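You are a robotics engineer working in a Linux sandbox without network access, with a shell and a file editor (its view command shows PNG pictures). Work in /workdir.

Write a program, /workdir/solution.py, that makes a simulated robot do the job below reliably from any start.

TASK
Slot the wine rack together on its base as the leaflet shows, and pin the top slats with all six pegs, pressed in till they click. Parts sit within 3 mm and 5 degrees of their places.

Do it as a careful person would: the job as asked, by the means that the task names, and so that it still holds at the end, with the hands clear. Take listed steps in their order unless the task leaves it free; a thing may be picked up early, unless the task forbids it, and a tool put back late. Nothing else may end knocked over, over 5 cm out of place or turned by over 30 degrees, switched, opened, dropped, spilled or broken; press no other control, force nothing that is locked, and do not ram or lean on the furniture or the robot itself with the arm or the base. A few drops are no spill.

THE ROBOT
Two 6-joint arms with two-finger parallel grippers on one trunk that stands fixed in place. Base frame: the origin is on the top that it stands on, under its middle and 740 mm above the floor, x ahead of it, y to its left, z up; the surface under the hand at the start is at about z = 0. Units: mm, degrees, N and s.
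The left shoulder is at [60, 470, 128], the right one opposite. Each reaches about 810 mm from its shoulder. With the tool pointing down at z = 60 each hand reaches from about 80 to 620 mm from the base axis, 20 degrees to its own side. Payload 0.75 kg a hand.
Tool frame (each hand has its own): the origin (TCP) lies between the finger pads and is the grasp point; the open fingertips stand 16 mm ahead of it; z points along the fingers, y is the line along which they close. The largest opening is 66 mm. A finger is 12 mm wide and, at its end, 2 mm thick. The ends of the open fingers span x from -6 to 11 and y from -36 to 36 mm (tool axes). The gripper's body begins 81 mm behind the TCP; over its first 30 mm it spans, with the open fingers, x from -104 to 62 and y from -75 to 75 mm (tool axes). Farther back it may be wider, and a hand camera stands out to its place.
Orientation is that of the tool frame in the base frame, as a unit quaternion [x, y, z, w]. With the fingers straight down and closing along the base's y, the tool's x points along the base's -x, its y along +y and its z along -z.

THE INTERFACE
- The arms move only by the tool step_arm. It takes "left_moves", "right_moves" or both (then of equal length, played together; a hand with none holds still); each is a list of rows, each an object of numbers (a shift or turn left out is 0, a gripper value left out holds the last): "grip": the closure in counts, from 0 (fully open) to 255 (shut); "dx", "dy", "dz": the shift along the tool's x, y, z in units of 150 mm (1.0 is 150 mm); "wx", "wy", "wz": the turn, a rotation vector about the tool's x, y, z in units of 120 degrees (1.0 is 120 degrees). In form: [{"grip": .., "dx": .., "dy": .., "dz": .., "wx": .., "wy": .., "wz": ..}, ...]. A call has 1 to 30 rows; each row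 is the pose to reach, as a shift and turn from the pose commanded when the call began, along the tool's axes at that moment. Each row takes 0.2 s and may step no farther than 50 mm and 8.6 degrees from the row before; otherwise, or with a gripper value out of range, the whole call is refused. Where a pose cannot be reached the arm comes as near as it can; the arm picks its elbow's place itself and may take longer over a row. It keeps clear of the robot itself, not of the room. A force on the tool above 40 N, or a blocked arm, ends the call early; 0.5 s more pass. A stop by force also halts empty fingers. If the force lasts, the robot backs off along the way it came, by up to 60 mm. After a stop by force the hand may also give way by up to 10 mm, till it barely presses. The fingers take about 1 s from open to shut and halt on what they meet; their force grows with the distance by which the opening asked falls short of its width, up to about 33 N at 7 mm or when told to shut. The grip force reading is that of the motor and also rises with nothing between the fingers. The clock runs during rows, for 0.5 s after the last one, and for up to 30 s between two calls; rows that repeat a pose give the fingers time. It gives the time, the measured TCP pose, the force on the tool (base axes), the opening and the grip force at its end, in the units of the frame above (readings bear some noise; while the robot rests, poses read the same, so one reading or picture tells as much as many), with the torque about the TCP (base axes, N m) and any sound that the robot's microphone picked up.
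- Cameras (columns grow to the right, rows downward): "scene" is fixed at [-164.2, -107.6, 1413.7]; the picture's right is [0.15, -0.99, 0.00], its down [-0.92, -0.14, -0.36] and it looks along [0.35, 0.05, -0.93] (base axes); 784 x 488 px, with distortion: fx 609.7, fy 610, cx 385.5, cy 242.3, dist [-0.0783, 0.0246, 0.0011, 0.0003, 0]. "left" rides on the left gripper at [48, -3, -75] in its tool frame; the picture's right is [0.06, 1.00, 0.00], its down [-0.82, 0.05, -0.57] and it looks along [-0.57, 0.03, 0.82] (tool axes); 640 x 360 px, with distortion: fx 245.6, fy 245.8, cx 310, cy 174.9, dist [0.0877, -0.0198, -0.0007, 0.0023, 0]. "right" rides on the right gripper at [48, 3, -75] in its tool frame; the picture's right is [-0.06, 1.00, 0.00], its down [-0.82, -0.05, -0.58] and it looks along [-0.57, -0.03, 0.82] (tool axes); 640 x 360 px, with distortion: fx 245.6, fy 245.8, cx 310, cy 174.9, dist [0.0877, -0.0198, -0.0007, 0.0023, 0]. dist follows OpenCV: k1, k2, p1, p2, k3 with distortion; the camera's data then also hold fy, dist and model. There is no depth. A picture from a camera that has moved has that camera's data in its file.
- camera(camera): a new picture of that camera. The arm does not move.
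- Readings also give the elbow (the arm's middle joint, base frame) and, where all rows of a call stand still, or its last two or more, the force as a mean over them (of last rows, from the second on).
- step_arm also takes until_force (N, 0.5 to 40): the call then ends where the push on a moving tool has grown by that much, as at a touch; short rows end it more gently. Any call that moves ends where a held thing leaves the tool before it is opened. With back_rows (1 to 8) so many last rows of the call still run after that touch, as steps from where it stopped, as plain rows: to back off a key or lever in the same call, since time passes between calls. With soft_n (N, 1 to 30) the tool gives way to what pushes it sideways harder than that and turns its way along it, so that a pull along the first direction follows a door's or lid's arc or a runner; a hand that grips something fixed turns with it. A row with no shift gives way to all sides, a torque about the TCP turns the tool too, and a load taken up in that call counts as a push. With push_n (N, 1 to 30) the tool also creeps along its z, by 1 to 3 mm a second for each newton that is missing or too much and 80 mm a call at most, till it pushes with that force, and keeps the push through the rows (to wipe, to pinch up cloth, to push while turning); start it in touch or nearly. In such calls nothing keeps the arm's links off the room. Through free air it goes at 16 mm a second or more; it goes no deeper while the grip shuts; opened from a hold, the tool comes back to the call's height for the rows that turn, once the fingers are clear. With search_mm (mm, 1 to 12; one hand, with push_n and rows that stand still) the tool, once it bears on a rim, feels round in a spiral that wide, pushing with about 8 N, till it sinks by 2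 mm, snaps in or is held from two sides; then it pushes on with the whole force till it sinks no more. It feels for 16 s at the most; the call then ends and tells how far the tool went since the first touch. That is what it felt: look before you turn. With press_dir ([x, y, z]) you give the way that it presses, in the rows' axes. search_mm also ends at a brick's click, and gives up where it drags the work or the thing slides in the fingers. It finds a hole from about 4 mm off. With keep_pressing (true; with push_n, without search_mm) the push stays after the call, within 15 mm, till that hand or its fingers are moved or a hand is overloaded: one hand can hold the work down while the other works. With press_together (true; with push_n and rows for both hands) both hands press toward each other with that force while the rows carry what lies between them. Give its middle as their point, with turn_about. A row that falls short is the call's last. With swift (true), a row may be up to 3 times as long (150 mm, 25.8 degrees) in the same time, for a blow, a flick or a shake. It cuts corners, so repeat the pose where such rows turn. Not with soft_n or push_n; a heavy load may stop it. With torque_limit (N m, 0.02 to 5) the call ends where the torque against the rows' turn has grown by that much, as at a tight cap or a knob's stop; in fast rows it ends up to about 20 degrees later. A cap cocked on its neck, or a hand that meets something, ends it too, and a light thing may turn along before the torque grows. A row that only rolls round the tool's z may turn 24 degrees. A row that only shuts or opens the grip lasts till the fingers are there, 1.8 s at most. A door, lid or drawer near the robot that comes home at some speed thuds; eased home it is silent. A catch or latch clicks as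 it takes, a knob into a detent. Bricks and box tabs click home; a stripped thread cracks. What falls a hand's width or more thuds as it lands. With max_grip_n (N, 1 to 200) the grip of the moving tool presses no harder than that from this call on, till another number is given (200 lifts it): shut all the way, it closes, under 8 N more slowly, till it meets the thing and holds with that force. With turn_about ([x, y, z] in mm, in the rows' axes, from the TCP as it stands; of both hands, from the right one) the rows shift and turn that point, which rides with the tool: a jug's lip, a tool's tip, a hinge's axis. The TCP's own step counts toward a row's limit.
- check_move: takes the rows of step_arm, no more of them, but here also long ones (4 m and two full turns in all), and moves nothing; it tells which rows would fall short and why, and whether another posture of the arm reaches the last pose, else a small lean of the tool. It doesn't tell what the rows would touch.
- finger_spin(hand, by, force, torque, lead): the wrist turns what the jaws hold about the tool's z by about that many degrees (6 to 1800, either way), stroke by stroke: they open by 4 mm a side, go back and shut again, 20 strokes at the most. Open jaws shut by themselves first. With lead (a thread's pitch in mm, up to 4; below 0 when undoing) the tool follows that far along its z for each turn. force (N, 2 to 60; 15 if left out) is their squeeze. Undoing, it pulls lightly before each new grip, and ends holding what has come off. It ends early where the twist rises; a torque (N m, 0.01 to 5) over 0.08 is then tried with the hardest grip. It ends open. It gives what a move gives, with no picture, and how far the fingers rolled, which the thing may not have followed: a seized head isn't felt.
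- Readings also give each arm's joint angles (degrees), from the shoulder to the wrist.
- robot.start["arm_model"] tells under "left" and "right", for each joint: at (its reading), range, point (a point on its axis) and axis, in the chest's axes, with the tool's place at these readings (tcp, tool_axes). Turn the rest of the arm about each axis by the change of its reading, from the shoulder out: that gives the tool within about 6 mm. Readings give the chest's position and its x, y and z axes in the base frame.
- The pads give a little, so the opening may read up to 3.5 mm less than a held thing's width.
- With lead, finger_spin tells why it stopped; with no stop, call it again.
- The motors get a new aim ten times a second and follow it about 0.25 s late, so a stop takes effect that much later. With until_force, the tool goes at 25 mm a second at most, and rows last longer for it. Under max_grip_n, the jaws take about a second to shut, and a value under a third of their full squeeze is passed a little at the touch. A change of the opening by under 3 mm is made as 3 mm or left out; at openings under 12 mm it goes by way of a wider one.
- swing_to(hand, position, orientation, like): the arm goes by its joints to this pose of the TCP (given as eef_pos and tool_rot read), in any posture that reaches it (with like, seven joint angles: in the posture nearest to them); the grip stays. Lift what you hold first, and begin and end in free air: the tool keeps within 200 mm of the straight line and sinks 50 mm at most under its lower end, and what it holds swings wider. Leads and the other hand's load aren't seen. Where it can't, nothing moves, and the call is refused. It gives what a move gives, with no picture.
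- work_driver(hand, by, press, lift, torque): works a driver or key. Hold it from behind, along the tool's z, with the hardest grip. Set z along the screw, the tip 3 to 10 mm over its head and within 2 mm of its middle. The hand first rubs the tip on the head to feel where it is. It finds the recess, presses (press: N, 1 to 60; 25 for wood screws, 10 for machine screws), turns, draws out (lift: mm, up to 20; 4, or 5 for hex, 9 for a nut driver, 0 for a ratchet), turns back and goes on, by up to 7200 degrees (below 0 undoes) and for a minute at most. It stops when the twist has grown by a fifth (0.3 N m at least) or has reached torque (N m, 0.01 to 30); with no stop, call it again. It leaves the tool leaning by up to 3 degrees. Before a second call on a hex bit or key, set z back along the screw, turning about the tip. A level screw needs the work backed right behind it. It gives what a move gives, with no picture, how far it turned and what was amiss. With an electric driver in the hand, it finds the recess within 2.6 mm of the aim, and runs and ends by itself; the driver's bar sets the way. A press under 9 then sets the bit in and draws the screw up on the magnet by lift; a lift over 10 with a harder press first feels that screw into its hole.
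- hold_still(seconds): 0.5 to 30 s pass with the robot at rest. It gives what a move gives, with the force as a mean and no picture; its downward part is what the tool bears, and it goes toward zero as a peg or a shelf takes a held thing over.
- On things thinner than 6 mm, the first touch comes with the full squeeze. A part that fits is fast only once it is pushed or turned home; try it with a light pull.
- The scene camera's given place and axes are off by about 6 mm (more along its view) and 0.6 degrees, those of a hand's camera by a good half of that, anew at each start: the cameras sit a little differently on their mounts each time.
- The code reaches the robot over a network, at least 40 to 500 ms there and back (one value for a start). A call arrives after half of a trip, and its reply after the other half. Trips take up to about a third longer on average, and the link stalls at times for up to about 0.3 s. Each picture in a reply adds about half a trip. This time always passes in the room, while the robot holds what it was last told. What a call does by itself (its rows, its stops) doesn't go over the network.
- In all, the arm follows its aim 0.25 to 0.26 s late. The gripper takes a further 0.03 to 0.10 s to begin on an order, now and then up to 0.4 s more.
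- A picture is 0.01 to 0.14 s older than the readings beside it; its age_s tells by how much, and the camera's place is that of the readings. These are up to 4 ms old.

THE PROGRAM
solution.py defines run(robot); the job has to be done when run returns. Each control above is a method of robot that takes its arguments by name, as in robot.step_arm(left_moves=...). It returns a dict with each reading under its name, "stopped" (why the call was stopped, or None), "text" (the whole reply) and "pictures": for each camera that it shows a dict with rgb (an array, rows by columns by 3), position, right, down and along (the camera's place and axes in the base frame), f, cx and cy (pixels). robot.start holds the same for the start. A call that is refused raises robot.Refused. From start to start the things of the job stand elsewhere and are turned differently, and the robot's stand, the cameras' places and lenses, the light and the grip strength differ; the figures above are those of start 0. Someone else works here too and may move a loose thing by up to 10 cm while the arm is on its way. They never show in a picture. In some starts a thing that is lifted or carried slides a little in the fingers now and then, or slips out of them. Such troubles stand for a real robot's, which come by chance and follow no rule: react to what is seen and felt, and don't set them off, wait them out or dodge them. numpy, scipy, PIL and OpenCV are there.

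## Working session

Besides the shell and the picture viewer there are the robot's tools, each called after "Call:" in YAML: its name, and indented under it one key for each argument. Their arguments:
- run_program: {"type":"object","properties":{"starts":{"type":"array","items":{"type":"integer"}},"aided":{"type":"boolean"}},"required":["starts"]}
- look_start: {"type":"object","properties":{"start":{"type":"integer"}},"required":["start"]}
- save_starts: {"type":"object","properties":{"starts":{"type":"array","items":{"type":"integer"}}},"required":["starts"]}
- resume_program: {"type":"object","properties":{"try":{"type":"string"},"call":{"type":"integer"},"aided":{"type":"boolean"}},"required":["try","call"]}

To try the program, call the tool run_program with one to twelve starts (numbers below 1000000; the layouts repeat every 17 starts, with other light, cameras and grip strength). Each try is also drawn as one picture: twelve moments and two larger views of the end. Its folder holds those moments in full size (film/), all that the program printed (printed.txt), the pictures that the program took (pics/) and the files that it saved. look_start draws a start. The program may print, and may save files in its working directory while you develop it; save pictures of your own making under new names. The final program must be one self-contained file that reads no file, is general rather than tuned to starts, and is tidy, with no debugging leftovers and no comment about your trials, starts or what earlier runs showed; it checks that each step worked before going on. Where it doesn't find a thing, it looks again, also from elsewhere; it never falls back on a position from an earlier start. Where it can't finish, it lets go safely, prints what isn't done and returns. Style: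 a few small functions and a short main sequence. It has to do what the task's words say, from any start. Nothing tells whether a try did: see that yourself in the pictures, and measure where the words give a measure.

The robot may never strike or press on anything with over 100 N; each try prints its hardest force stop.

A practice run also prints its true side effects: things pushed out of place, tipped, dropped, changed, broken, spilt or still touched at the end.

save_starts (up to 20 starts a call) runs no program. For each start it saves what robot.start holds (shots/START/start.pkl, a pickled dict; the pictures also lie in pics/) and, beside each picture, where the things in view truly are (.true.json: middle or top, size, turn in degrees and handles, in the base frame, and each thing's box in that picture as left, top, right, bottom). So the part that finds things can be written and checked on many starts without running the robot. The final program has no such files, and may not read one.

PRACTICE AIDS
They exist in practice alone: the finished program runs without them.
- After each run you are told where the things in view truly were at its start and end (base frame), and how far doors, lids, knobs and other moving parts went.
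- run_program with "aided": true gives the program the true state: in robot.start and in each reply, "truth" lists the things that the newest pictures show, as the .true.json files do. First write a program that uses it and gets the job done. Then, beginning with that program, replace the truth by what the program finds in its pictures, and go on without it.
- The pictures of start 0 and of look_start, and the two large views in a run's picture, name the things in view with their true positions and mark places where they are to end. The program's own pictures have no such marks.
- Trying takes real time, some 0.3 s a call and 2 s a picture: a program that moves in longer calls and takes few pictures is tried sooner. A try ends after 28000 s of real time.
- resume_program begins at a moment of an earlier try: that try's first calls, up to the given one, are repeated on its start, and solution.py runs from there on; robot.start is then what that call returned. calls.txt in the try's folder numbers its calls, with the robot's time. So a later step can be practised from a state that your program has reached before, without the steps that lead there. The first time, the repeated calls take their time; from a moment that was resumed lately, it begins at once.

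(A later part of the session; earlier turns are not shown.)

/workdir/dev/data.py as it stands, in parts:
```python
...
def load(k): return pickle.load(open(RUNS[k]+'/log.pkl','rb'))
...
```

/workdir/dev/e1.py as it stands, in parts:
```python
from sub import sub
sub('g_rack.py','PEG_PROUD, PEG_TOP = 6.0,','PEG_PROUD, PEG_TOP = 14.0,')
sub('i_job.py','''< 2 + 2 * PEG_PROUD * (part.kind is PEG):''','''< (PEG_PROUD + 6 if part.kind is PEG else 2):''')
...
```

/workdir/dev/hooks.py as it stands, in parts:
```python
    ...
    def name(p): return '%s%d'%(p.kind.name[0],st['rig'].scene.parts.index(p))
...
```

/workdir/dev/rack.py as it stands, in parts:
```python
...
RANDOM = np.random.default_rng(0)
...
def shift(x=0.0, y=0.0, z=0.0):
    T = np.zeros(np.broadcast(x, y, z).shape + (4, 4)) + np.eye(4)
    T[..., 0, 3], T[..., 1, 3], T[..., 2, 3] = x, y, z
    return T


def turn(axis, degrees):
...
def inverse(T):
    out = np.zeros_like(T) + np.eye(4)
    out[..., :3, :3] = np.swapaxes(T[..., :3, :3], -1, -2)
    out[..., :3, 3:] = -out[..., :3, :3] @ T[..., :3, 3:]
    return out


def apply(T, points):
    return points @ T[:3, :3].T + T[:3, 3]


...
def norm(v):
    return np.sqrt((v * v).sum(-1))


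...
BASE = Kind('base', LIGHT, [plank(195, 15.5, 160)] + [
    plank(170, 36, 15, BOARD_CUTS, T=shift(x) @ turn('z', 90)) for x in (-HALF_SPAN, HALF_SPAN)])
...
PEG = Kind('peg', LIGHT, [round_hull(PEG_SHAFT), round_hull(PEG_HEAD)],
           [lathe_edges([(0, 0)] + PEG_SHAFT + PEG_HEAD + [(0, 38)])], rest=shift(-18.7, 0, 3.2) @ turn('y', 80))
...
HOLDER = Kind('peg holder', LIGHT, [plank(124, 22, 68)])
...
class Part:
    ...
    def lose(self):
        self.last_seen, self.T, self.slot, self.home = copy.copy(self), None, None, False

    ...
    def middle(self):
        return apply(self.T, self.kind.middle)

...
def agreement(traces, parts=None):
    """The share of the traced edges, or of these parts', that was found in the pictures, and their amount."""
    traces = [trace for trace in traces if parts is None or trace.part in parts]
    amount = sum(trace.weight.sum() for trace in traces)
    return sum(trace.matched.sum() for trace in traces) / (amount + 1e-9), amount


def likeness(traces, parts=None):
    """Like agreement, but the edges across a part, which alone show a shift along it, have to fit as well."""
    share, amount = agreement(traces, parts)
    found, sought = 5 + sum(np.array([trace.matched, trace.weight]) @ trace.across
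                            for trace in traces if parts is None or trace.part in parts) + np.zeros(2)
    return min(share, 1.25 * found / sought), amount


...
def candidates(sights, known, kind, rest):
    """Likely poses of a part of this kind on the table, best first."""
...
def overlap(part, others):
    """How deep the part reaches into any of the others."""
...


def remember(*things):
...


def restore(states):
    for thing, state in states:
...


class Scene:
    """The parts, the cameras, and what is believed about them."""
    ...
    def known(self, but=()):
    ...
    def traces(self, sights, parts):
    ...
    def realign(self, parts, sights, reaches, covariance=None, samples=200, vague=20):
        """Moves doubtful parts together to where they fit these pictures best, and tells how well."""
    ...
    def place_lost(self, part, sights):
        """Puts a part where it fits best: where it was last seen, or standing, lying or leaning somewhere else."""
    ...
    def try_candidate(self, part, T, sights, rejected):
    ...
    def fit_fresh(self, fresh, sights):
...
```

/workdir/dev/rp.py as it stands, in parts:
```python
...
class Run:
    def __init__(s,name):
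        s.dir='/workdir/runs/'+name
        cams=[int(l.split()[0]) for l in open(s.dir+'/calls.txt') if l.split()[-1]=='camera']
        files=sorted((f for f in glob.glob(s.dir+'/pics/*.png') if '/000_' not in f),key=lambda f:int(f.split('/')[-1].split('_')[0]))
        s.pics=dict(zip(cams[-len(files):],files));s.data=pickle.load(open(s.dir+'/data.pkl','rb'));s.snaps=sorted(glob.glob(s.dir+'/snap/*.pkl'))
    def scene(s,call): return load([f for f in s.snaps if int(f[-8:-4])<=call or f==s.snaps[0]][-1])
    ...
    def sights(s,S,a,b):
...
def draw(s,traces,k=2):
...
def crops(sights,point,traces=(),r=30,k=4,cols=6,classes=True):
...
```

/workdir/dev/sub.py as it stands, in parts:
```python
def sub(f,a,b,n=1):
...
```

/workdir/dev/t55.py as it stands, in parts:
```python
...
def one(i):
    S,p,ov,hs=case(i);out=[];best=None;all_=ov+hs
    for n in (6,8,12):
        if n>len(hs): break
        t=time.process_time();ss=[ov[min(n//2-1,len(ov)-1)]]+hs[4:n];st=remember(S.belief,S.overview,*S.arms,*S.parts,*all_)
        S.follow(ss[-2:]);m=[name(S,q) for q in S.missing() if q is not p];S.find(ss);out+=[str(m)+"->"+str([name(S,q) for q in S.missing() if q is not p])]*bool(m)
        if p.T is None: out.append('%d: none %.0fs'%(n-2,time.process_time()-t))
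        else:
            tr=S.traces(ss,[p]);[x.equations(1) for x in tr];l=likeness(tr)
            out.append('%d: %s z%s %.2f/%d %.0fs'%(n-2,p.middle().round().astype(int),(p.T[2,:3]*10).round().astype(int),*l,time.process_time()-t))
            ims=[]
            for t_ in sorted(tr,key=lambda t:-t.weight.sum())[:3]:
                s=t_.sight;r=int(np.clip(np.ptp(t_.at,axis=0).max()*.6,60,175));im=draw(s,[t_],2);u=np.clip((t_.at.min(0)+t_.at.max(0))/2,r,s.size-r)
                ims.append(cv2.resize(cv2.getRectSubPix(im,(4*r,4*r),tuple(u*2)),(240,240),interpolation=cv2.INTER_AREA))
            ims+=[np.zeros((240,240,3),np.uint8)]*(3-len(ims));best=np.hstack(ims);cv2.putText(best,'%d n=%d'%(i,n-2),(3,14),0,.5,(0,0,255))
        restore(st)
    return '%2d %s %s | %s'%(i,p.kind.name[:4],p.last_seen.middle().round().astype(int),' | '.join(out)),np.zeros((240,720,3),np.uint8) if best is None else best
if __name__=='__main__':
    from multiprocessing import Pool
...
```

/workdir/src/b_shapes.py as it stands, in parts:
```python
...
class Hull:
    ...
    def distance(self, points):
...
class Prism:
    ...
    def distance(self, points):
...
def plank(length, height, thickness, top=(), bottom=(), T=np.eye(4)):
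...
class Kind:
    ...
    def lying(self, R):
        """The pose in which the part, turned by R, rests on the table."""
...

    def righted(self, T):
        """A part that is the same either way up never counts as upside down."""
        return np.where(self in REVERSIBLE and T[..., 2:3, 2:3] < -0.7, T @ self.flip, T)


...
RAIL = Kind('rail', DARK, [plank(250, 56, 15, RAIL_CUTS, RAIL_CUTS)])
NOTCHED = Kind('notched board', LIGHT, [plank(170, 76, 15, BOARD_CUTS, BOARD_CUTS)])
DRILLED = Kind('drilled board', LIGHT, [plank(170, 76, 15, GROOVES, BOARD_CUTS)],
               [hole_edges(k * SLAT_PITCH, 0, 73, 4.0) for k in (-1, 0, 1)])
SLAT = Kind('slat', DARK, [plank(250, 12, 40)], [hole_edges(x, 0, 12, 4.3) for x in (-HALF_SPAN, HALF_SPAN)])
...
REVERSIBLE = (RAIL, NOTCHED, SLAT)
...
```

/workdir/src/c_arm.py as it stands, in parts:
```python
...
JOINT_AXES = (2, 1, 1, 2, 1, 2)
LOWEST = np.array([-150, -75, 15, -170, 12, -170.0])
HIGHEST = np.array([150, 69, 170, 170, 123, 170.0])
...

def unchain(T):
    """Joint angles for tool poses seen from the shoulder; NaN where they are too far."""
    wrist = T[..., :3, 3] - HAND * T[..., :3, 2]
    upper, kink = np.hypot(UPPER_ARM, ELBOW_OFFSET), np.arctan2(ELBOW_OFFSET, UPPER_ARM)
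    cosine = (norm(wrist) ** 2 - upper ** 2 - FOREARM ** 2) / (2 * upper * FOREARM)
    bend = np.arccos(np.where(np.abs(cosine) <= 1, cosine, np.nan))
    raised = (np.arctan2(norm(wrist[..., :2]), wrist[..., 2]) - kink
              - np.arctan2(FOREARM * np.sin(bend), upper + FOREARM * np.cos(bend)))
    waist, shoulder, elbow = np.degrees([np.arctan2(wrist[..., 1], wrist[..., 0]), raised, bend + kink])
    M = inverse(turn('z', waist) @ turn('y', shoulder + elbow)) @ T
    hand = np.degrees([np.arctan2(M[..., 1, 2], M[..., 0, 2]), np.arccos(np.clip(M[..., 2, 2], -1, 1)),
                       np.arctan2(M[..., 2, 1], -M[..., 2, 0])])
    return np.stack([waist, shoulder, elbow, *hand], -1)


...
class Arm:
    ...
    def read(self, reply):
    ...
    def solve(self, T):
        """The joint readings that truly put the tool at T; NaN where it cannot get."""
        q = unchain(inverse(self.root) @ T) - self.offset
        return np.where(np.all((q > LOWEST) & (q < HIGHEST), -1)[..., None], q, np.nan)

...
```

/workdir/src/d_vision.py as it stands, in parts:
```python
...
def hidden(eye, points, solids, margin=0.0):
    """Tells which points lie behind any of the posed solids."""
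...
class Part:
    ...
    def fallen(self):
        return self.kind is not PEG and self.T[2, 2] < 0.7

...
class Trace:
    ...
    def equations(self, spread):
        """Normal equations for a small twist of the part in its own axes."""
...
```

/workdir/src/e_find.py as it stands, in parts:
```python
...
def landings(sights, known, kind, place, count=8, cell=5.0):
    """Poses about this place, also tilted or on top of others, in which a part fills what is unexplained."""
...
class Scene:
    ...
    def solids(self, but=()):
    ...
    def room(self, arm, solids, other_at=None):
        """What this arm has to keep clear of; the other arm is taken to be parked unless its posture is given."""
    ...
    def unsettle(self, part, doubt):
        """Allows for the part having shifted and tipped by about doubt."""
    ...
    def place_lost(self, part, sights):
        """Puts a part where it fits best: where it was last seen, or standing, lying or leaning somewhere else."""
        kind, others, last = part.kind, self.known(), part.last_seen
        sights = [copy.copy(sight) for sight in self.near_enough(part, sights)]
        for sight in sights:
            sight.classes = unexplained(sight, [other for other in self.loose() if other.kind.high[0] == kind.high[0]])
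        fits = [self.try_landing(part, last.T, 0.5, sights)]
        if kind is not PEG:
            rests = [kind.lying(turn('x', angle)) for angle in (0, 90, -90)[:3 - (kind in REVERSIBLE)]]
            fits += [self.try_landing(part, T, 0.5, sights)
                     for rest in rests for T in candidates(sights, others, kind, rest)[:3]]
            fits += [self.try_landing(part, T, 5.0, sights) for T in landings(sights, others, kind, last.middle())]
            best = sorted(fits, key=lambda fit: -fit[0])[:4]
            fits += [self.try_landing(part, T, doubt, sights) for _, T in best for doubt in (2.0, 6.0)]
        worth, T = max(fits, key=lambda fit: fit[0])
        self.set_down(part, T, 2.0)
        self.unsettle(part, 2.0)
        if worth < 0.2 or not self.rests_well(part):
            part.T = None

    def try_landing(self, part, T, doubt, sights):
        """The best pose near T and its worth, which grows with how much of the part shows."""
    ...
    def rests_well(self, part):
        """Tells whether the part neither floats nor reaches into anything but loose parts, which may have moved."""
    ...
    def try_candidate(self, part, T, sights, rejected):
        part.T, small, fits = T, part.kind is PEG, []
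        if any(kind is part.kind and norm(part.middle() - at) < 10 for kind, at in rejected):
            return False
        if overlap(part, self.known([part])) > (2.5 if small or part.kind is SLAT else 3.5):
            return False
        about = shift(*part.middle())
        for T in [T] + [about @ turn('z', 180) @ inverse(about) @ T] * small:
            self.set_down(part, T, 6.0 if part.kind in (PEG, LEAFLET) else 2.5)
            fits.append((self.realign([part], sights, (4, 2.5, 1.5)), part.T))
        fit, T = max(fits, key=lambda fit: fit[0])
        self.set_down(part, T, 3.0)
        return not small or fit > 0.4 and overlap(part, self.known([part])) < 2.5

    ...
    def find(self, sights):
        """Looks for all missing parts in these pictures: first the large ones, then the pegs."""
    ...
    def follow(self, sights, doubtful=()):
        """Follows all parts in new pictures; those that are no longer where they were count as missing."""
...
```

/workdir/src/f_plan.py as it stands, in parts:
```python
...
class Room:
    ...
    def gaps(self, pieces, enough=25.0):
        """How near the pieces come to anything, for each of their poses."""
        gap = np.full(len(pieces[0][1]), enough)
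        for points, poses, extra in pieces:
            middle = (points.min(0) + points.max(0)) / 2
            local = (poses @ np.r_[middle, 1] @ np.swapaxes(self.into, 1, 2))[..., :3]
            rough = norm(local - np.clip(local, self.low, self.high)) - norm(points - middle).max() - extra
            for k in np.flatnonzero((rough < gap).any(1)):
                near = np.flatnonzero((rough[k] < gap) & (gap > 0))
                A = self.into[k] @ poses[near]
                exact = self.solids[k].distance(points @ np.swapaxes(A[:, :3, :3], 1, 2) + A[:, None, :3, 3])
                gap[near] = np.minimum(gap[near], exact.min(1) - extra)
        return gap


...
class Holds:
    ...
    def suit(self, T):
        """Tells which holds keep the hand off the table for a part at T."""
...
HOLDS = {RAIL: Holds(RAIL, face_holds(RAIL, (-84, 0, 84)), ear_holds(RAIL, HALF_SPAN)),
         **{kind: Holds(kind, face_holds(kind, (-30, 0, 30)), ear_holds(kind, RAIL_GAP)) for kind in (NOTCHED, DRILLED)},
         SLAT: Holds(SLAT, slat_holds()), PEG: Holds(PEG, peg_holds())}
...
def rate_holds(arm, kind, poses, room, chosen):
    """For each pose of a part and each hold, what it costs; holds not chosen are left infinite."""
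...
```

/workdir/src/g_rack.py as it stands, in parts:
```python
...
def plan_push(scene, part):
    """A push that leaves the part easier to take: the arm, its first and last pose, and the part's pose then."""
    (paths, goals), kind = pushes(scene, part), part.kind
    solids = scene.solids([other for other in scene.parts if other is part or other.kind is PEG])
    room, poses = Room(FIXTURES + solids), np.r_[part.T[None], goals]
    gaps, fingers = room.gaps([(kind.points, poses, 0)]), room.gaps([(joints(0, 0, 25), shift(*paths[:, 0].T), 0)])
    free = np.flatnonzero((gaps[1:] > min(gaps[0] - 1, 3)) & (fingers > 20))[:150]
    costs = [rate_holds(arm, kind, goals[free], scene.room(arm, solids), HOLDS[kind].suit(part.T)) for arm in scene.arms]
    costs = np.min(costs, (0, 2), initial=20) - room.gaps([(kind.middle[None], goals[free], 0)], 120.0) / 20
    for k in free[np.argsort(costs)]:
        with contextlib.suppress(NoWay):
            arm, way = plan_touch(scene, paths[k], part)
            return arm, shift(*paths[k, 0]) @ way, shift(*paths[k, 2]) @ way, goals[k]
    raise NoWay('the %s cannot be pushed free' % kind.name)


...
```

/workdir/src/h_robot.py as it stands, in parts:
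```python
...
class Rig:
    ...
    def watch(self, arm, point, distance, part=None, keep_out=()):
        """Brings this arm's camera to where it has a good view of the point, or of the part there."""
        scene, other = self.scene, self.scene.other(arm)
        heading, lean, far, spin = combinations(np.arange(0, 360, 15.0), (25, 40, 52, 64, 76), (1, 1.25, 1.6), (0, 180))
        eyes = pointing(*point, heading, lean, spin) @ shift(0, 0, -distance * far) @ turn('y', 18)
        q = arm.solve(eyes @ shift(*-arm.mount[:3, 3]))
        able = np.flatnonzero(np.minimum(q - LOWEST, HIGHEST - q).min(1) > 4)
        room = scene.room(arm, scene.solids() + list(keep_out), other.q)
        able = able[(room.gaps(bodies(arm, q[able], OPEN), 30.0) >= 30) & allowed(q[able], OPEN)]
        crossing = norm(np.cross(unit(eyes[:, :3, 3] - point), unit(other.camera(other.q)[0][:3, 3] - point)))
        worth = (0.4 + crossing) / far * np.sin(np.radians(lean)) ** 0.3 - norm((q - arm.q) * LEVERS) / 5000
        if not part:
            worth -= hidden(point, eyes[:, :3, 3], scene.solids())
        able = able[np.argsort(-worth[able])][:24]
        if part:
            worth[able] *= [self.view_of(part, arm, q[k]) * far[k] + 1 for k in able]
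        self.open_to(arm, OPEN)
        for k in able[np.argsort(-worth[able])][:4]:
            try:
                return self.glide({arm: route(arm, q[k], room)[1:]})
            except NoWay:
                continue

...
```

View /tmp/p.png

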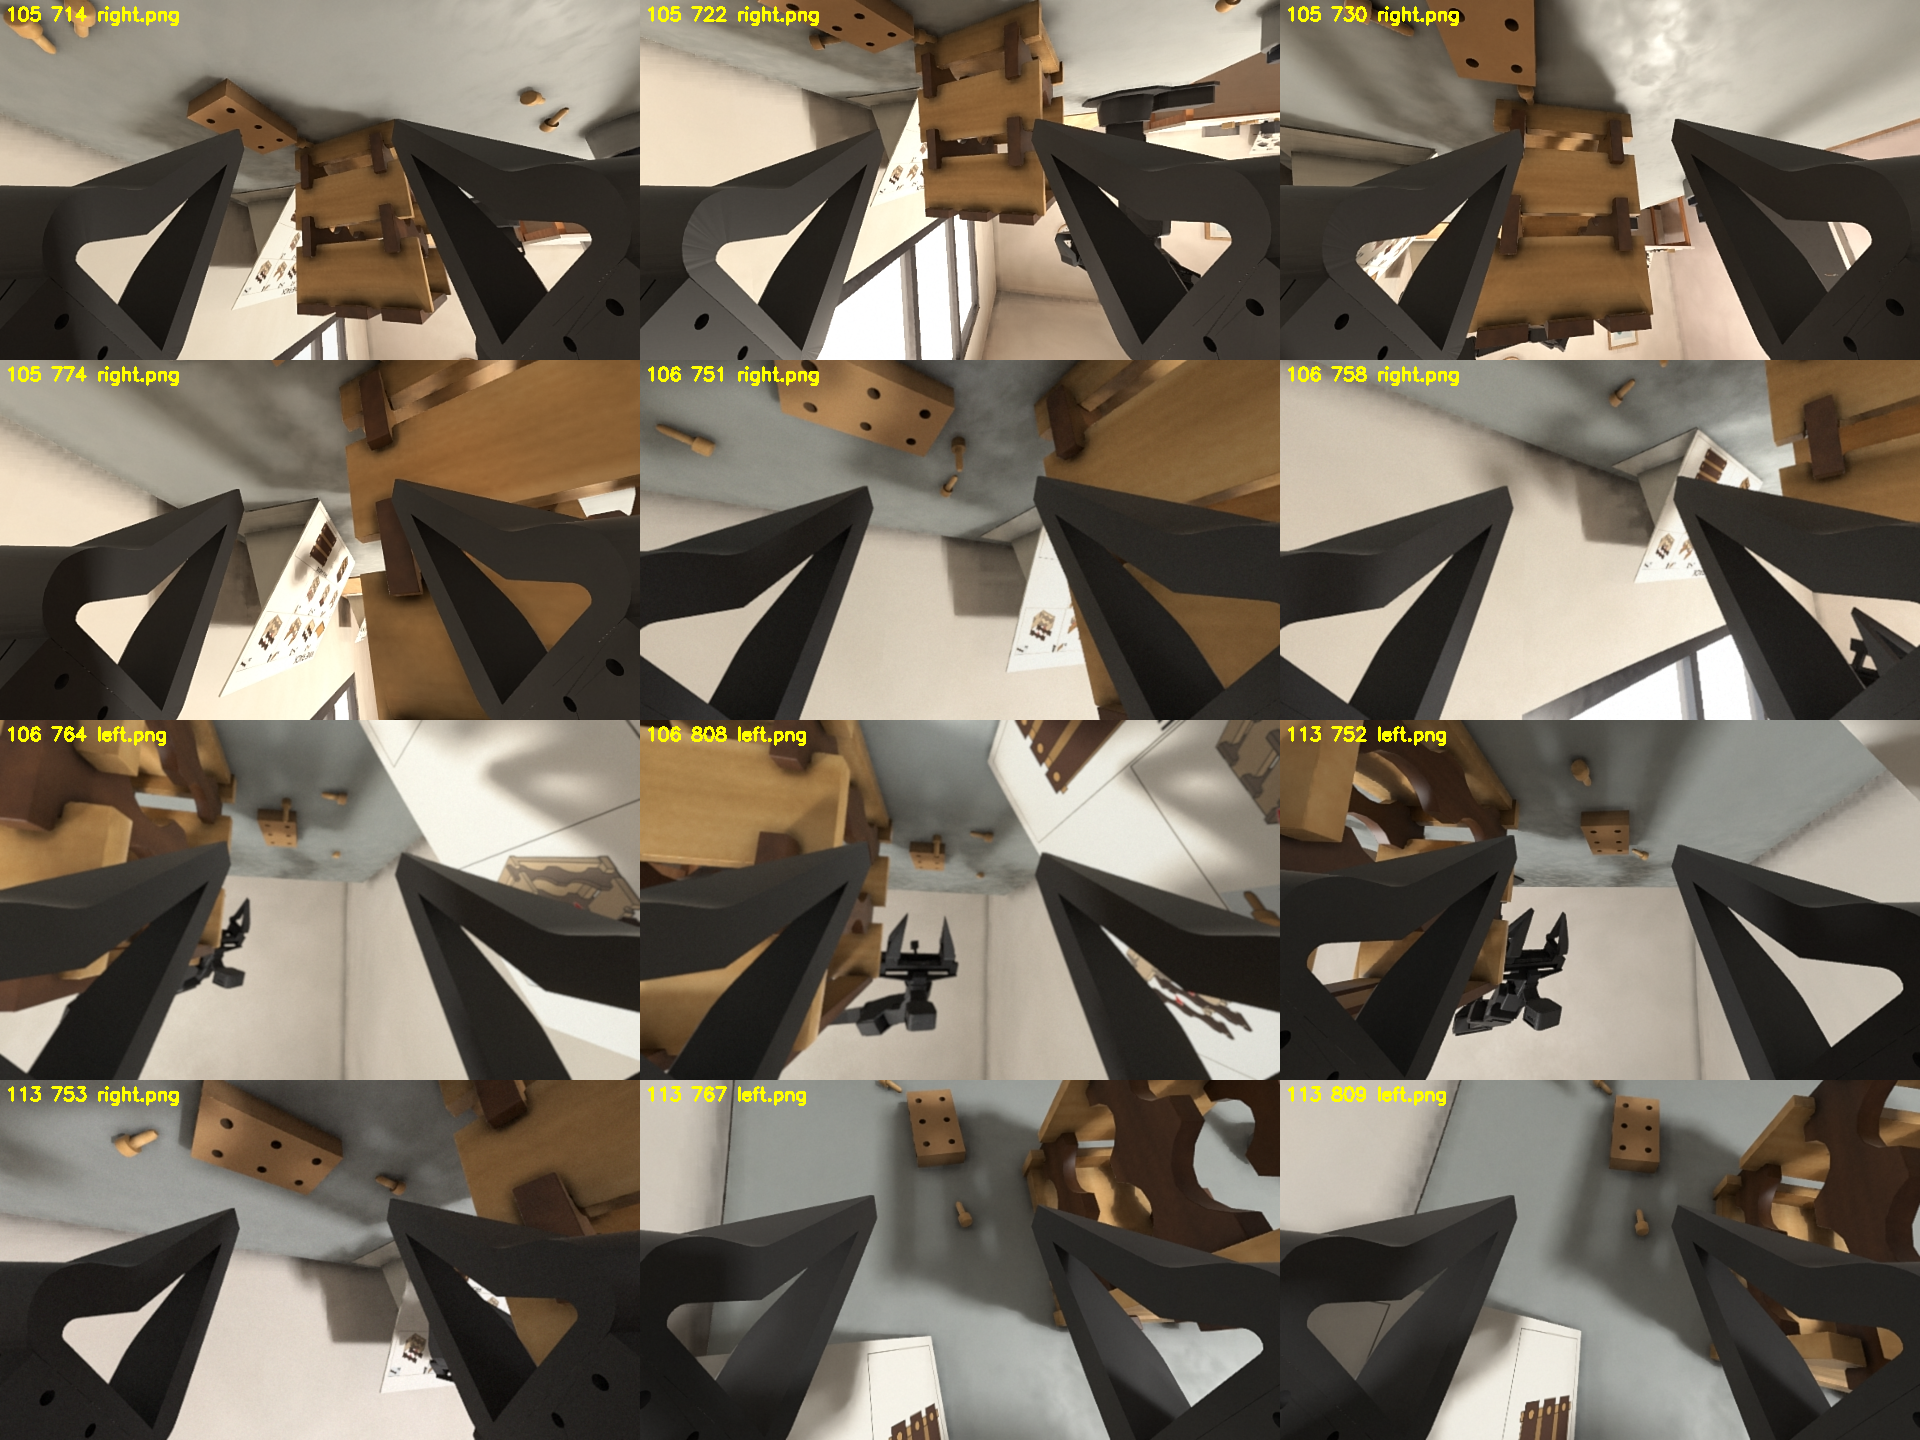

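```bash
cd /workdir/dev; cat > pegl.py <<'E'
"""lost pegs: run, index, first, last call, true place"""
from rp import *
PEGS=[('035_start103',15,655,746,(396,267,19)),('035_start105',14,700,794,(450,-160,6)),('035_start106',16,738,827,(540,-150,6)),('035_start113',14,740,831,(491,0,7)),
('035_start111',16,510,600,None),('035_start109',19,662,750,(164,-397,19)),('035_start104',17,893,904,(467,64,7)),('035_start102',15,945,960,None),('035_start107',15,815,830,None),('034_start90',16,726,740,None)]
def case(i):
    run,k,a,b,at=PEGS[i];r=Run(run) if os.path.exists('/workdir/runs/%s/data.pkl'%run) else None
    f=[f for f in r.snaps if int(f[-8:-4])>=a][0];S=load(f);p=S.parts[k];d=pickle.load(open(f,'rb'))['parts'][k]
    b=int(f[-8:-4]);found=p.T is not None and p.middle()
    p.T=d['seen'];p.lose()
    for arm in S.arms: arm.load=None
    all_=r.sights(S,a,b)
    return S,p,[s for s in all_ if s.owner is S.overview],[s for s in all_ if s.owner is not S.overview][2:],at if at else found
E
cat > t73.py <<'E'
from pegl import *
import rack
S,p,ov,hs,at=case(int(sys.argv[1]));print(at,[s.n for s in hs])
for n in (2,4,6,10):
    ss=hs[:n]
    c=candidates(ss+ov[-1:],S.known(),PEG,PEG.rest);m=np.array([apply(T,PEG.middle) for T in c]);k=np.argsort(norm(m[:,:2]-at[:2]))[:2]
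    print(n,len(c),k,m[k].round().tolist(),'first',m[:5,:2].round().tolist())
    ok=S.try_candidate(p,c[k[0]],ss,[]);tr=S.traces(ss,[p]);print('   ',ok,p.middle(),S.realign([p],ss,(1.5,)),agreement(tr)[1], overlap(p,S.known([p])))
    st=remember(S.belief,S.overview,*S.arms,*S.parts,*ss)
    tr=S.fit_fresh([p],ss);print('    like',likeness(tr,[p]),agreement(tr,[p]))
    if n==6: crops(ss,p.middle(),[t for t in tr if t.part is p],r=25,k=5)
    restore(st)
    p.T=None
E
python3 t73.py 2; python3 t73.py 3
```

```text
(540, -150, 6) [750, 751, 757, 758, 764, 765, 771, 772, 778, 779, 785, 786, 792, 793, 800, 801, 808, 809, 815, 816, 821, 822, 826, 827]
2 40 [0 1] [[507.0, -156.0, 6.0], [489.0, -162.0, 6.0]] first [[507.0, -156.0], [489.0, -162.0], [453.0, 57.0], [525.0, -297.0], [525.0, -261.0]]
    False [ 509.2 -155.5    6.5] 0.14700960785864525 40.08369346416554 -22.062776725513146
    like (np.float64(0.5796635588428442), np.float64(39.8490474713513)) (np.float64(0.5796635588428442), np.float64(39.8490474713513))
4 40 [0 1] [[510.0, -156.0, 6.0], [507.0, -171.0, 6.0]] first [[510.0, -156.0], [507.0, -171.0], [453.0, 57.0], [477.0, 183.0], [498.0, -312.0]]
    False [ 508.9 -156.     6.5] 0.10474798251803295 63.507847782992755 -21.601390812035252
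    like (np.float64(0.34672054573529965), np.float64(66.34321247499653)) (np.float64(0.34672054573529965), np.float64(66.34321247499653))
6 40 [0 2] [[507.0, -156.0, 6.0], [507.0, -171.0, 6.0]] first [[507.0, -156.0], [489.0, -162.0], [507.0, -171.0], [495.0, -312.0], [453.0, 57.0]]
    False [ 500.  -171.7    6.4] 0.11313248252338871 104.77015472192514 -0.2820903233950389
    like (np.float64(0.20317398952544125), np.float64(101.4116682068623)) (np.float64(0.20317398952544125), np.float64(101.4116682068623))
10 40 [0 2] [[507.0, -156.0, 6.0], [507.0, -171.0, 6.0]] first [[507.0, -156.0], [489.0, -162.0], [507.0, -171.0], [453.0, 57.0], [492.0, -312.0]]
    False [ 509.5 -154.9    6.3] 0.14089086761398595 207.3337754747272 -21.759779699225504
    like (np.float64(0.2683817174720346), np.float64(208.69545997778704)) (np.float64(0.2683817174720346), np.float64(208.69545997778704))
(491, 0, 7) [752, 753, 759, 760, 767, 768, 775, 776, 783, 784, 791, 792, 797, 798, 802, 803, 809, 810, 817, 818, 824, 825, 830, 831]
2 40 [0 1] [[495.0, -3.0, 6.0], [498.0, 15.0, 6.0]] first [[495.0, -3.0], [498.0, 15.0], [549.0, -261.0], [522.0, -93.0], [567.0, 66.0]]
    False [494.1  -3.5   6.5] 0.22243642969270108 64.67690729654731 -65.0032123173869
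    like (np.float64(0.735221902690087), np.float64(66.09964963848495)) (np.float64(0.735221902690087), np.float64(66.09964963848495))
4 40 [0 1] [[492.0, -3.0, 6.0], [498.0, 15.0, 6.0]] first [[492.0, -3.0], [498.0, 15.0], [522.0, -96.0], [549.0, -261.0], [465.0, -105.0]]
    False [493.   -4.    6.3] 0.24837715976782196 92.72270578398101 -63.85330547518953
    like (np.float64(0.7245937014281685), np.float64(92.90530711405098)) (np.float64(0.7245937014281685), np.float64(92.90530711405098))
6 40 [0 1] [[492.0, -3.0, 6.0], [495.0, 15.0, 6.0]] first [[492.0, -3.0], [495.0, 15.0], [294.0, -138.0], [174.0, -24.0], [165.0, -9.0]]
    False [492.9  -3.2   6.4] 0.24784668700218349 141.75787672002116 -64.10387628815326
    like (np.float64(0.7733051698159265), np.float64(142.10169122470927)) (np.float64(0.7733051698159265), np.float64(142.10169122470927))
10 40 [0 1] [[492.0, -3.0, 6.0], [495.0, 15.0, 6.0]] first [[492.0, -3.0], [495.0, 15.0], [549.0, -261.0], [381.0, -57.0], [504.0, -207.0]]
    False [492.3  -3.7   6.5] 0.25156379113747956 227.5904763603295 -61.910143701414
    like (np.float64(0.7936226215628849), np.float64(224.85667038461253)) (np.float64(0.7936226215628849), np.float64(224.85667038461253))
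```

View /tmp/p.png

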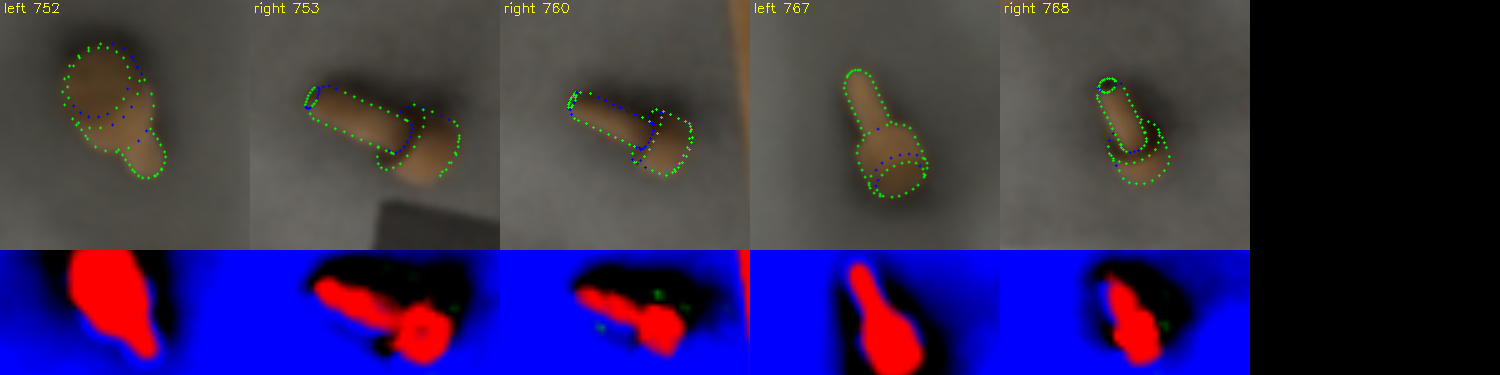

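```bash
cd /workdir; ./e <<'E'
from sub import sub
# NaN at full stretch
sub('c_arm.py', '''def unchain(T):
    """Joint angles for tool poses seen from the shoulder; NaN where they are too far."""''', '''def unchain(T, too_far=1.0):
    """Joint angles for tool poses seen from the shoulder. Where they are too far, the elbow's cosine is too_far."""''')
sub('c_arm.py', "np.where(np.abs(cosine) <= 1, cosine, np.nan)", "np.where(np.abs(cosine) <= 1, cosine, too_far)")
sub('c_arm.py', "q = unchain(inverse(self.root) @ T) - self.offset", "q = unchain(inverse(self.root) @ T, np.nan) - self.offset")
sub('c_arm.py', "LOWEST = np.array([-150, -75, 15,", "LOWEST = np.array([-150, -75, 20,")
# memory
sub('f_plan.py', """                A = self.into[k] @ poses[near]
                exact = self.solids[k].distance(points @ np.swapaxes(A[:, :3, :3], 1, 2) + A[:, None, :3, 3])
                gap[near] = np.minimum(gap[near], exact.min(1) - extra)
""", """                for i in np.array_split(near, 1 + len(near) // 1000):
                    A = self.into[k] @ poses[i]
                    exact = self.solids[k].distance(points @ np.swapaxes(A[:, :3, :3], 1, 2) + A[:, None, :3, 3])
                    gap[i] = np.minimum(gap[i], exact.min(1) - extra)
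""")
sub('g_rack.py', """    costs = [rate_holds(arm, kind, goals[free], scene.room(arm, solids), HOLDS[kind].suit(part.T)) for arm in scene.arms]
""", """    holds = HOLDS[kind].suit(part.T)
    holds &= RANDOM.uniform(0, holds.sum(), len(holds)) < 150
    costs = [rate_holds(arm, kind, goals[free], scene.room(arm, solids), holds) for arm in scene.arms]
""")
# lost pegs
sub('e_find.py', """        fits = [self.try_landing(part, last.T, 0.5, sights)]
        if kind is not PEG:
            rests = [kind.lying(turn('x', angle)) for angle in (0, 90, -90)[:3 - (kind in REVERSIBLE)]]
            fits += [self.try_landing(part, T, 0.5, sights)
                     for rest in rests for T in candidates(sights, others, kind, rest)[:3]]
            fits += [self.try_landing(part, T, 5.0, sights) for T in landings(sights, others, kind, last.middle())]
""", """        poses = [T for rest in kind.ways_to_land() for T in candidates(sights, others, kind, rest)[:3]]
        fits = [self.try_landing(part, T, 0.5, sights) for T in [last.T, *poses, *map(kind.end_for_end, poses * small)]]
        if kind in HOLDS and not small:
            fits += [self.try_landing(part, T, 5.0, sights) for T in landings(sights, others, kind, last.middle())]
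""")
sub('e_find.py', "kind, others, last = part.kind, self.known(), part.last_seen\n", "kind, others, last, small = part.kind, self.known(), part.last_seen, part.kind is PEG\n")
sub('e_find.py', """        self.unsettle(part, 2.0)
        if worth < 0.2 or not self.rests_well(part):""", """        self.unsettle(part, 0.3 if small else 2.0)
        if worth < (0.1 if small else 0.2) or not self.rests_well(part):""")
sub('e_find.py', """        about = shift(*part.middle())
        for T in [T] + [about @ turn('z', 180) @ inverse(about) @ T] * small:""", """        for T in [T] + [PEG.end_for_end(T)] * small:""")
sub('b_shapes.py', '''    def righted(self, T):''', '''    def ways_to_land(self):
        """How a part may come to rest: as usual, on its head if it is a peg, or on a side if it is a plank."""
        angles = {PEG: [180], RAIL: [90], SLAT: [90], NOTCHED: [90], DRILLED: [90, -90]}.get(self, [])
        return [self.rest] + [self.lying(turn('x', angle)) for angle in angles]

    def end_for_end(self, T):
        about = shift(*apply(T, self.middle))
        return about @ turn('z', 180) @ inverse(about) @ T

    def righted(self, T):''')
sub('d_vision.py', "return self.kind is not PEG and self.T[2, 2] < 0.7", "return self.T[2, 2] < (-0.7 if self.kind is PEG else 0.7)")
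sub('h_robot.py', """            worth -= hidden(point, eyes[:, :3, 3], scene.solids())
""", """            worth += np.cos(np.radians(lean)) + RANDOM.uniform(0, 0.3, len(q))
            worth -= hidden(point, eyes[:, :3, 3], scene.solids())
""")
E
cd dev; python3 - <<'E'
import re
s=open('rp.py').read()
s=s.replace("s.data=pickle.load(open(s.dir+'/data.pkl','rb'));","s.data=pickle.load(open(s.dir+'/data.pkl','rb')) if os.path.exists(s.dir+'/data.pkl') else [];")
open('rp.py','w').write(s)
s=open('pegl.py').read()
s=s.replace("Run(run) if os.path.exists('/workdir/runs/%s/data.pkl'%run) else None","Run(run)").replace("(540,-150,6)","(509,-156,19)")
open('pegl.py','w').write(s)
E
cat > t74.py <<'E'
from pegl import *
def one(i):
    S,p,ov,hs,at=case(i);out=[];best=np.zeros((200,600,3),np.uint8);all_=ov+hs
    for n in (2,4,6,10,14):
        if n>len(hs): break
        t=time.process_time();ss=[ov[min(n//2,len(ov)-1)]]+hs[max(n-10,0):n];st=remember(S.belief,S.overview,*S.arms,*S.parts,*all_)
        S.follow(ss[-2:]);S.find(ss)
        if p.T is None: out.append('%d: none %.0fs'%(n,time.process_time()-t))
        else:
            tr=S.traces(ss[1:],[p]);[x.equations(1) for x in tr];l=likeness(tr)
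            out.append('%d: %s z%d %.2f/%d'%(n,p.middle().round().astype(int),p.T[2,2]*10,*l))
            ims=[cv2.getRectSubPix(draw(t_.sight,[t_],4),(200,200),tuple(t_.at.mean(0)*4.)) for t_ in sorted(tr,key=lambda t:-t.weight.sum())[:3]]
            ims+=[np.zeros((200,200,3),np.uint8)]*(3-len(ims));best=np.hstack(ims);cv2.putText(best,'%d n=%d'%(i,n),(3,14),0,.5,(0,0,255))
        restore(st)
    return '%2d %s | %s'%(i,np.round(at),' | '.join(out)),best
if __name__=='__main__':
    from multiprocessing import Pool
    ims=[]
    with Pool(2,maxtasksperchild=1) as P:
        for r,im in P.imap(one,[int(a) for a in sys.argv[1:]] or range(len(PEGS))): print(r,flush=True);ims.append(im)
    ims+=[ims[0]*0]*(len(ims)%2)
    cv2.imwrite('/tmp/p.png',np.vstack([np.hstack(ims[i:i+2]) for i in range(0,len(ims),2)]))
E
time python3 t74.py
```

```text
 0 [396 267  19] | 2: [400 268  18] z-9 0.91/33 | 4: [401 268  17] z-9 0.83/64 | 6: [401 268  18] z-9 0.88/106 | 10: [400 269  19] z-9 0.83/157 | 14: [400 269  19] z-9 0.80/145
 1 [ 450 -160    6] | 2: none 3s | 4: none 4s | 6: none 5s | 10: none 6s | 14: none 5s
 2 [ 509 -156   19] | 2: [ 505 -158   17] z-9 0.90/35 | 4: [ 504 -159   18] z-9 0.89/64 | 6: [ 504 -159   18] z-9 0.84/121 | 10: [ 504 -159   18] z-9 0.80/220 | 14: [ 504 -159   18] z-9 0.77/162
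 3 [491   0   7] | 2: [494  -4   6] z1 0.76/66 | 4: [494  -4   6] z1 0.73/92 | 6: [494  -4   6] z1 0.77/142 | 10: [494  -4   6] z1 0.78/225 | 14: [494  -4   6] z1 0.78/145
 4 0.0 | 2: none 3s | 4: none 3s | 6: none 4s | 10: none 6s | 14: none 6smultiprocessing.pool.RemoteTraceback: 
"""
Traceback (most recent call last):
  File "/workdir/dev/t74.py", line 7, in one
    S.follow(ss[-2:]);S.find(ss)
    ~~~~~~~~^^^^^^^^^
  File "/workdir/dev/rack.py", line 1098, in follow
    self.chase(part, sights)
    ~~~~~~~~~~^^^^^^^^^^^^^^
  File "/workdir/dev/rack.py", line 1131, in chase
    raise Trouble('the %s cannot be made out' % part.kind.name)
rack.Trouble: the base cannot be made out
"""

The above exception was the direct cause of the following exception:

Traceback (most recent call last):
  File "/workdir/dev/t74.py", line 20, in <module>
    for r,im in P.imap(one,[int(a) for a in sys.argv[1:]] or range(len(PEGS))): print(r,flush=True);ims.append(im)
                ~~~~~~^^^^^^^^^^^^^^^^^^^^^^^^^^^^^^^^^^^^^^^^^^^^^^^^^^^^^^^^
rack.Trouble: the base cannot be made out

real	1m1.165s
user	1m47.746s
sys	0m1.418s
```

View /tmp/p.png

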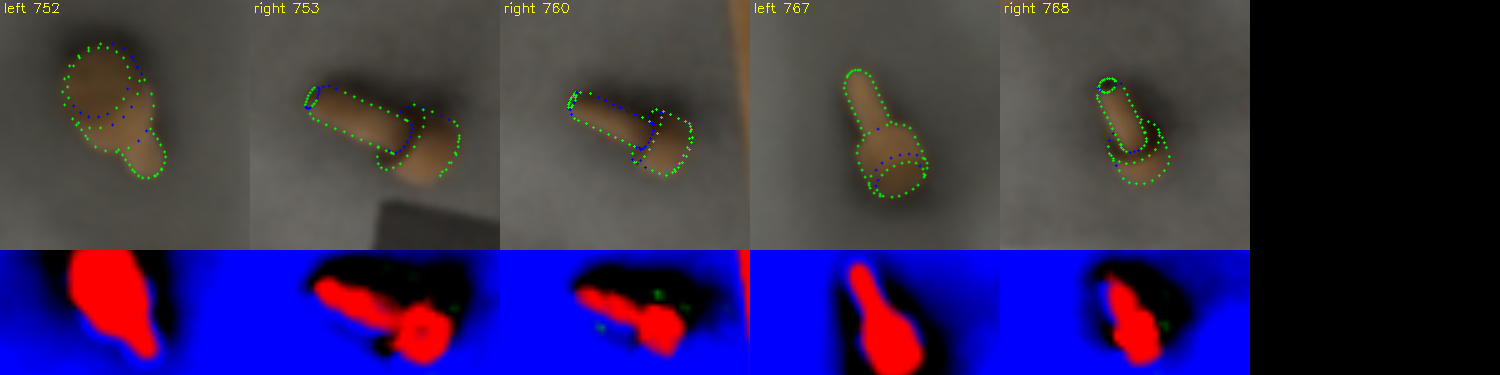

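```bash
cd /workdir/dev; grep "find p16\[" ../runs/035_start111/log.txt; grep "CARRY.*p16" ../runs/035_start111/log.txt | cut -c1-170; python3 t74.py 6 7 8 9;  python3 - <<'E'
from pegl import *
S,p,ov,hs,at=case(1)
print([ (name(S,q),q.middle().round()) for q in S.known() if q.kind in (HOLDER,BASE)])
for rest in PEG.ways_to_land():
    c=candidates(hs[:10]+ov[-1:],S.known(),PEG,rest);print(np.array([apply(T,PEG.middle) for T in c])[:8,:2].round().tolist())
crops(hs,(450,-160,8),r=40,k=3,cols=7)
E
```

```text
[920 1628s] find p16[-16 181]
[60 112s] CARRY left p16 [566.  -22.7   6.5] -> [208.1   9.8   6.5] relay cost 10.1 lean 45/45 at [-11.5   0.   28.3] cpu 25
[496 818s] CARRY right p16 [207.4   9.    6.4] -> [359.3 -34.6 249.9] slot cost 2.9 lean 20/60 at [-10.6  -0.   34.9] cpu 59
[926 1636s] CARRY left p16 [-16.4 180.5   6.5] -> [306.3 176.4 249.9] slot cost 3.1 lean 30/50 at [-6.4 -0.  42.1] cpu 133
 6 [467  64   7] | 2: [466  60   5] z1 0.79/37
 7 [238. -85.   7.] | 2: [238 -85   7] z1 0.76/72
 8 [147. -37.   7.] | 2: [147 -37   6] z1 0.75/99
 9 [284. -73.   7.] | 2: [284 -73   7] z1 0.74/74
[('b0', array([390., -25.,  18.])), ('p1', array([ 518., -230.,   11.]))]
[[474.0, -153.0], [348.0, -150.0], [537.0, -180.0], [522.0, -168.0], [324.0, -57.0], [534.0, -288.0], [333.0, -96.0], [159.0, -516.0]]
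[[462.0, -189.0], [474.0, -156.0], [456.0, -147.0], [342.0, -150.0], [138.0, 672.0], [288.0, 66.0], [93.0, 690.0], [315.0, -42.0]]
```

View /tmp/p.png

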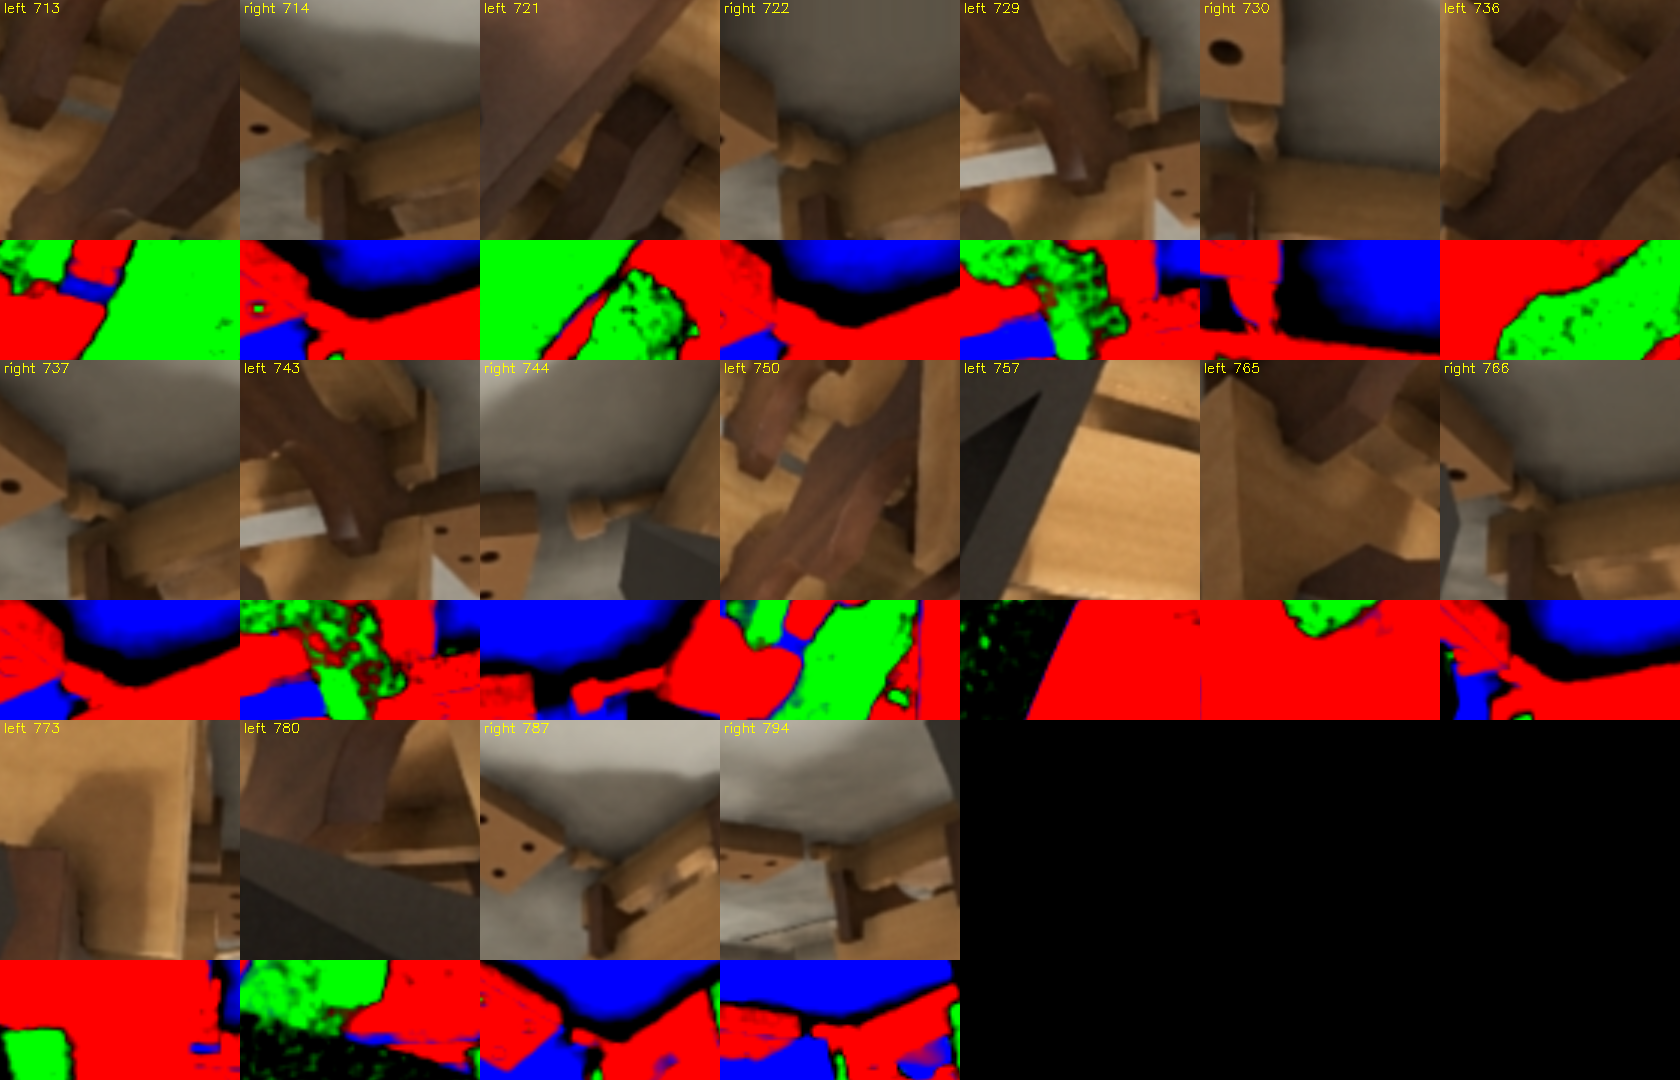

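```bash
cd /workdir/dev; cat > t75.py <<'E'
from pegl import *
S,p,ov,hs,at=case(int(sys.argv[1]))
orig=Scene.try_landing
def tl(self,part,T,doubt,sights):
    r=orig(self,part,T,doubt,sights);tr=self.traces(sights,[part]);[x.equations(1) for x in tr]
    if r[0]>.03: print('   ',part.middle(),'z%d'%(part.T[2,2]*10),'%.2f'%r[0],'%.2f/%d'%likeness(tr),self.rests_well(part))
    return r
Scene.try_landing=tl
for n in (6,10):
    st=remember(S.belief,S.overview,*S.arms,*S.parts,*hs)
    ss=hs[:n];S.follow(ss[-2:]);S.place_lost(p,ss);print(n,p.T is not None and p.middle())
    if p.T is not None:
        tr=S.fit_fresh([p],ss);print(p.middle(),likeness(tr,[p]));crops(ss,p.middle(),[t for t in tr if t.part is p],r=25,k=5,cols=5)
    restore(st)
E
python3 t75.py 1
```

```text
    [ 405.4 -212.2  200.7] z8 0.04 0.09/172 False
    [ 479.6 -152.8    6. ] z1 0.19 0.39/52 True
    [ 475.5 -155.9   19.1] z-9 0.22 0.26/79 True
    [ 480.1 -201.4   18. ] z-9 0.08 0.17/51 False
    [ 340.6 -147.4   17.8] z-9 0.20 0.24/22 False
    [ 485.  -130.7    7.2] z1 0.12 0.26/65 False
    [ 476.8 -152.9   20.1] z-9 0.22 0.25/84 True
    [ 469.6 -172.8   19.6] z-9 0.12 0.22/71 True
    [ 340.5 -149.5   17.2] z-9 0.20 0.28/33 False
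6 [ 476.8 -152.9   20.1]
[ 476.9 -153.2   20.1] (np.float64(0.26888913656367114), np.float64(83.55972743855094))
    [ 478.9 -146.9    5.1] z1 0.18 0.33/112 True
    [ 479.1 -199.    19. ] z-9 0.07 0.30/88 False
    [ 475.6 -154.2   19.3] z-9 0.20 0.25/140 True
    [ 463.8 -134.8   20.1] z-9 0.20 0.34/117 True
    [ 461.2 -152.5    6.6] z1 0.14 0.28/137 True
    [ 476.3 -186.1   19.3] z-9 0.06 0.20/79 False
    [ 475.2 -154.3   19.4] z-9 0.20 0.27/141 True
    [ 464.3 -136.5   18.7] z-9 0.21 0.37/120 True
10 [ 464.3 -136.5   18.7]
[ 464.4 -135.7   18.7] (np.float64(0.34110303053024355), np.float64(118.83610926968991))
```

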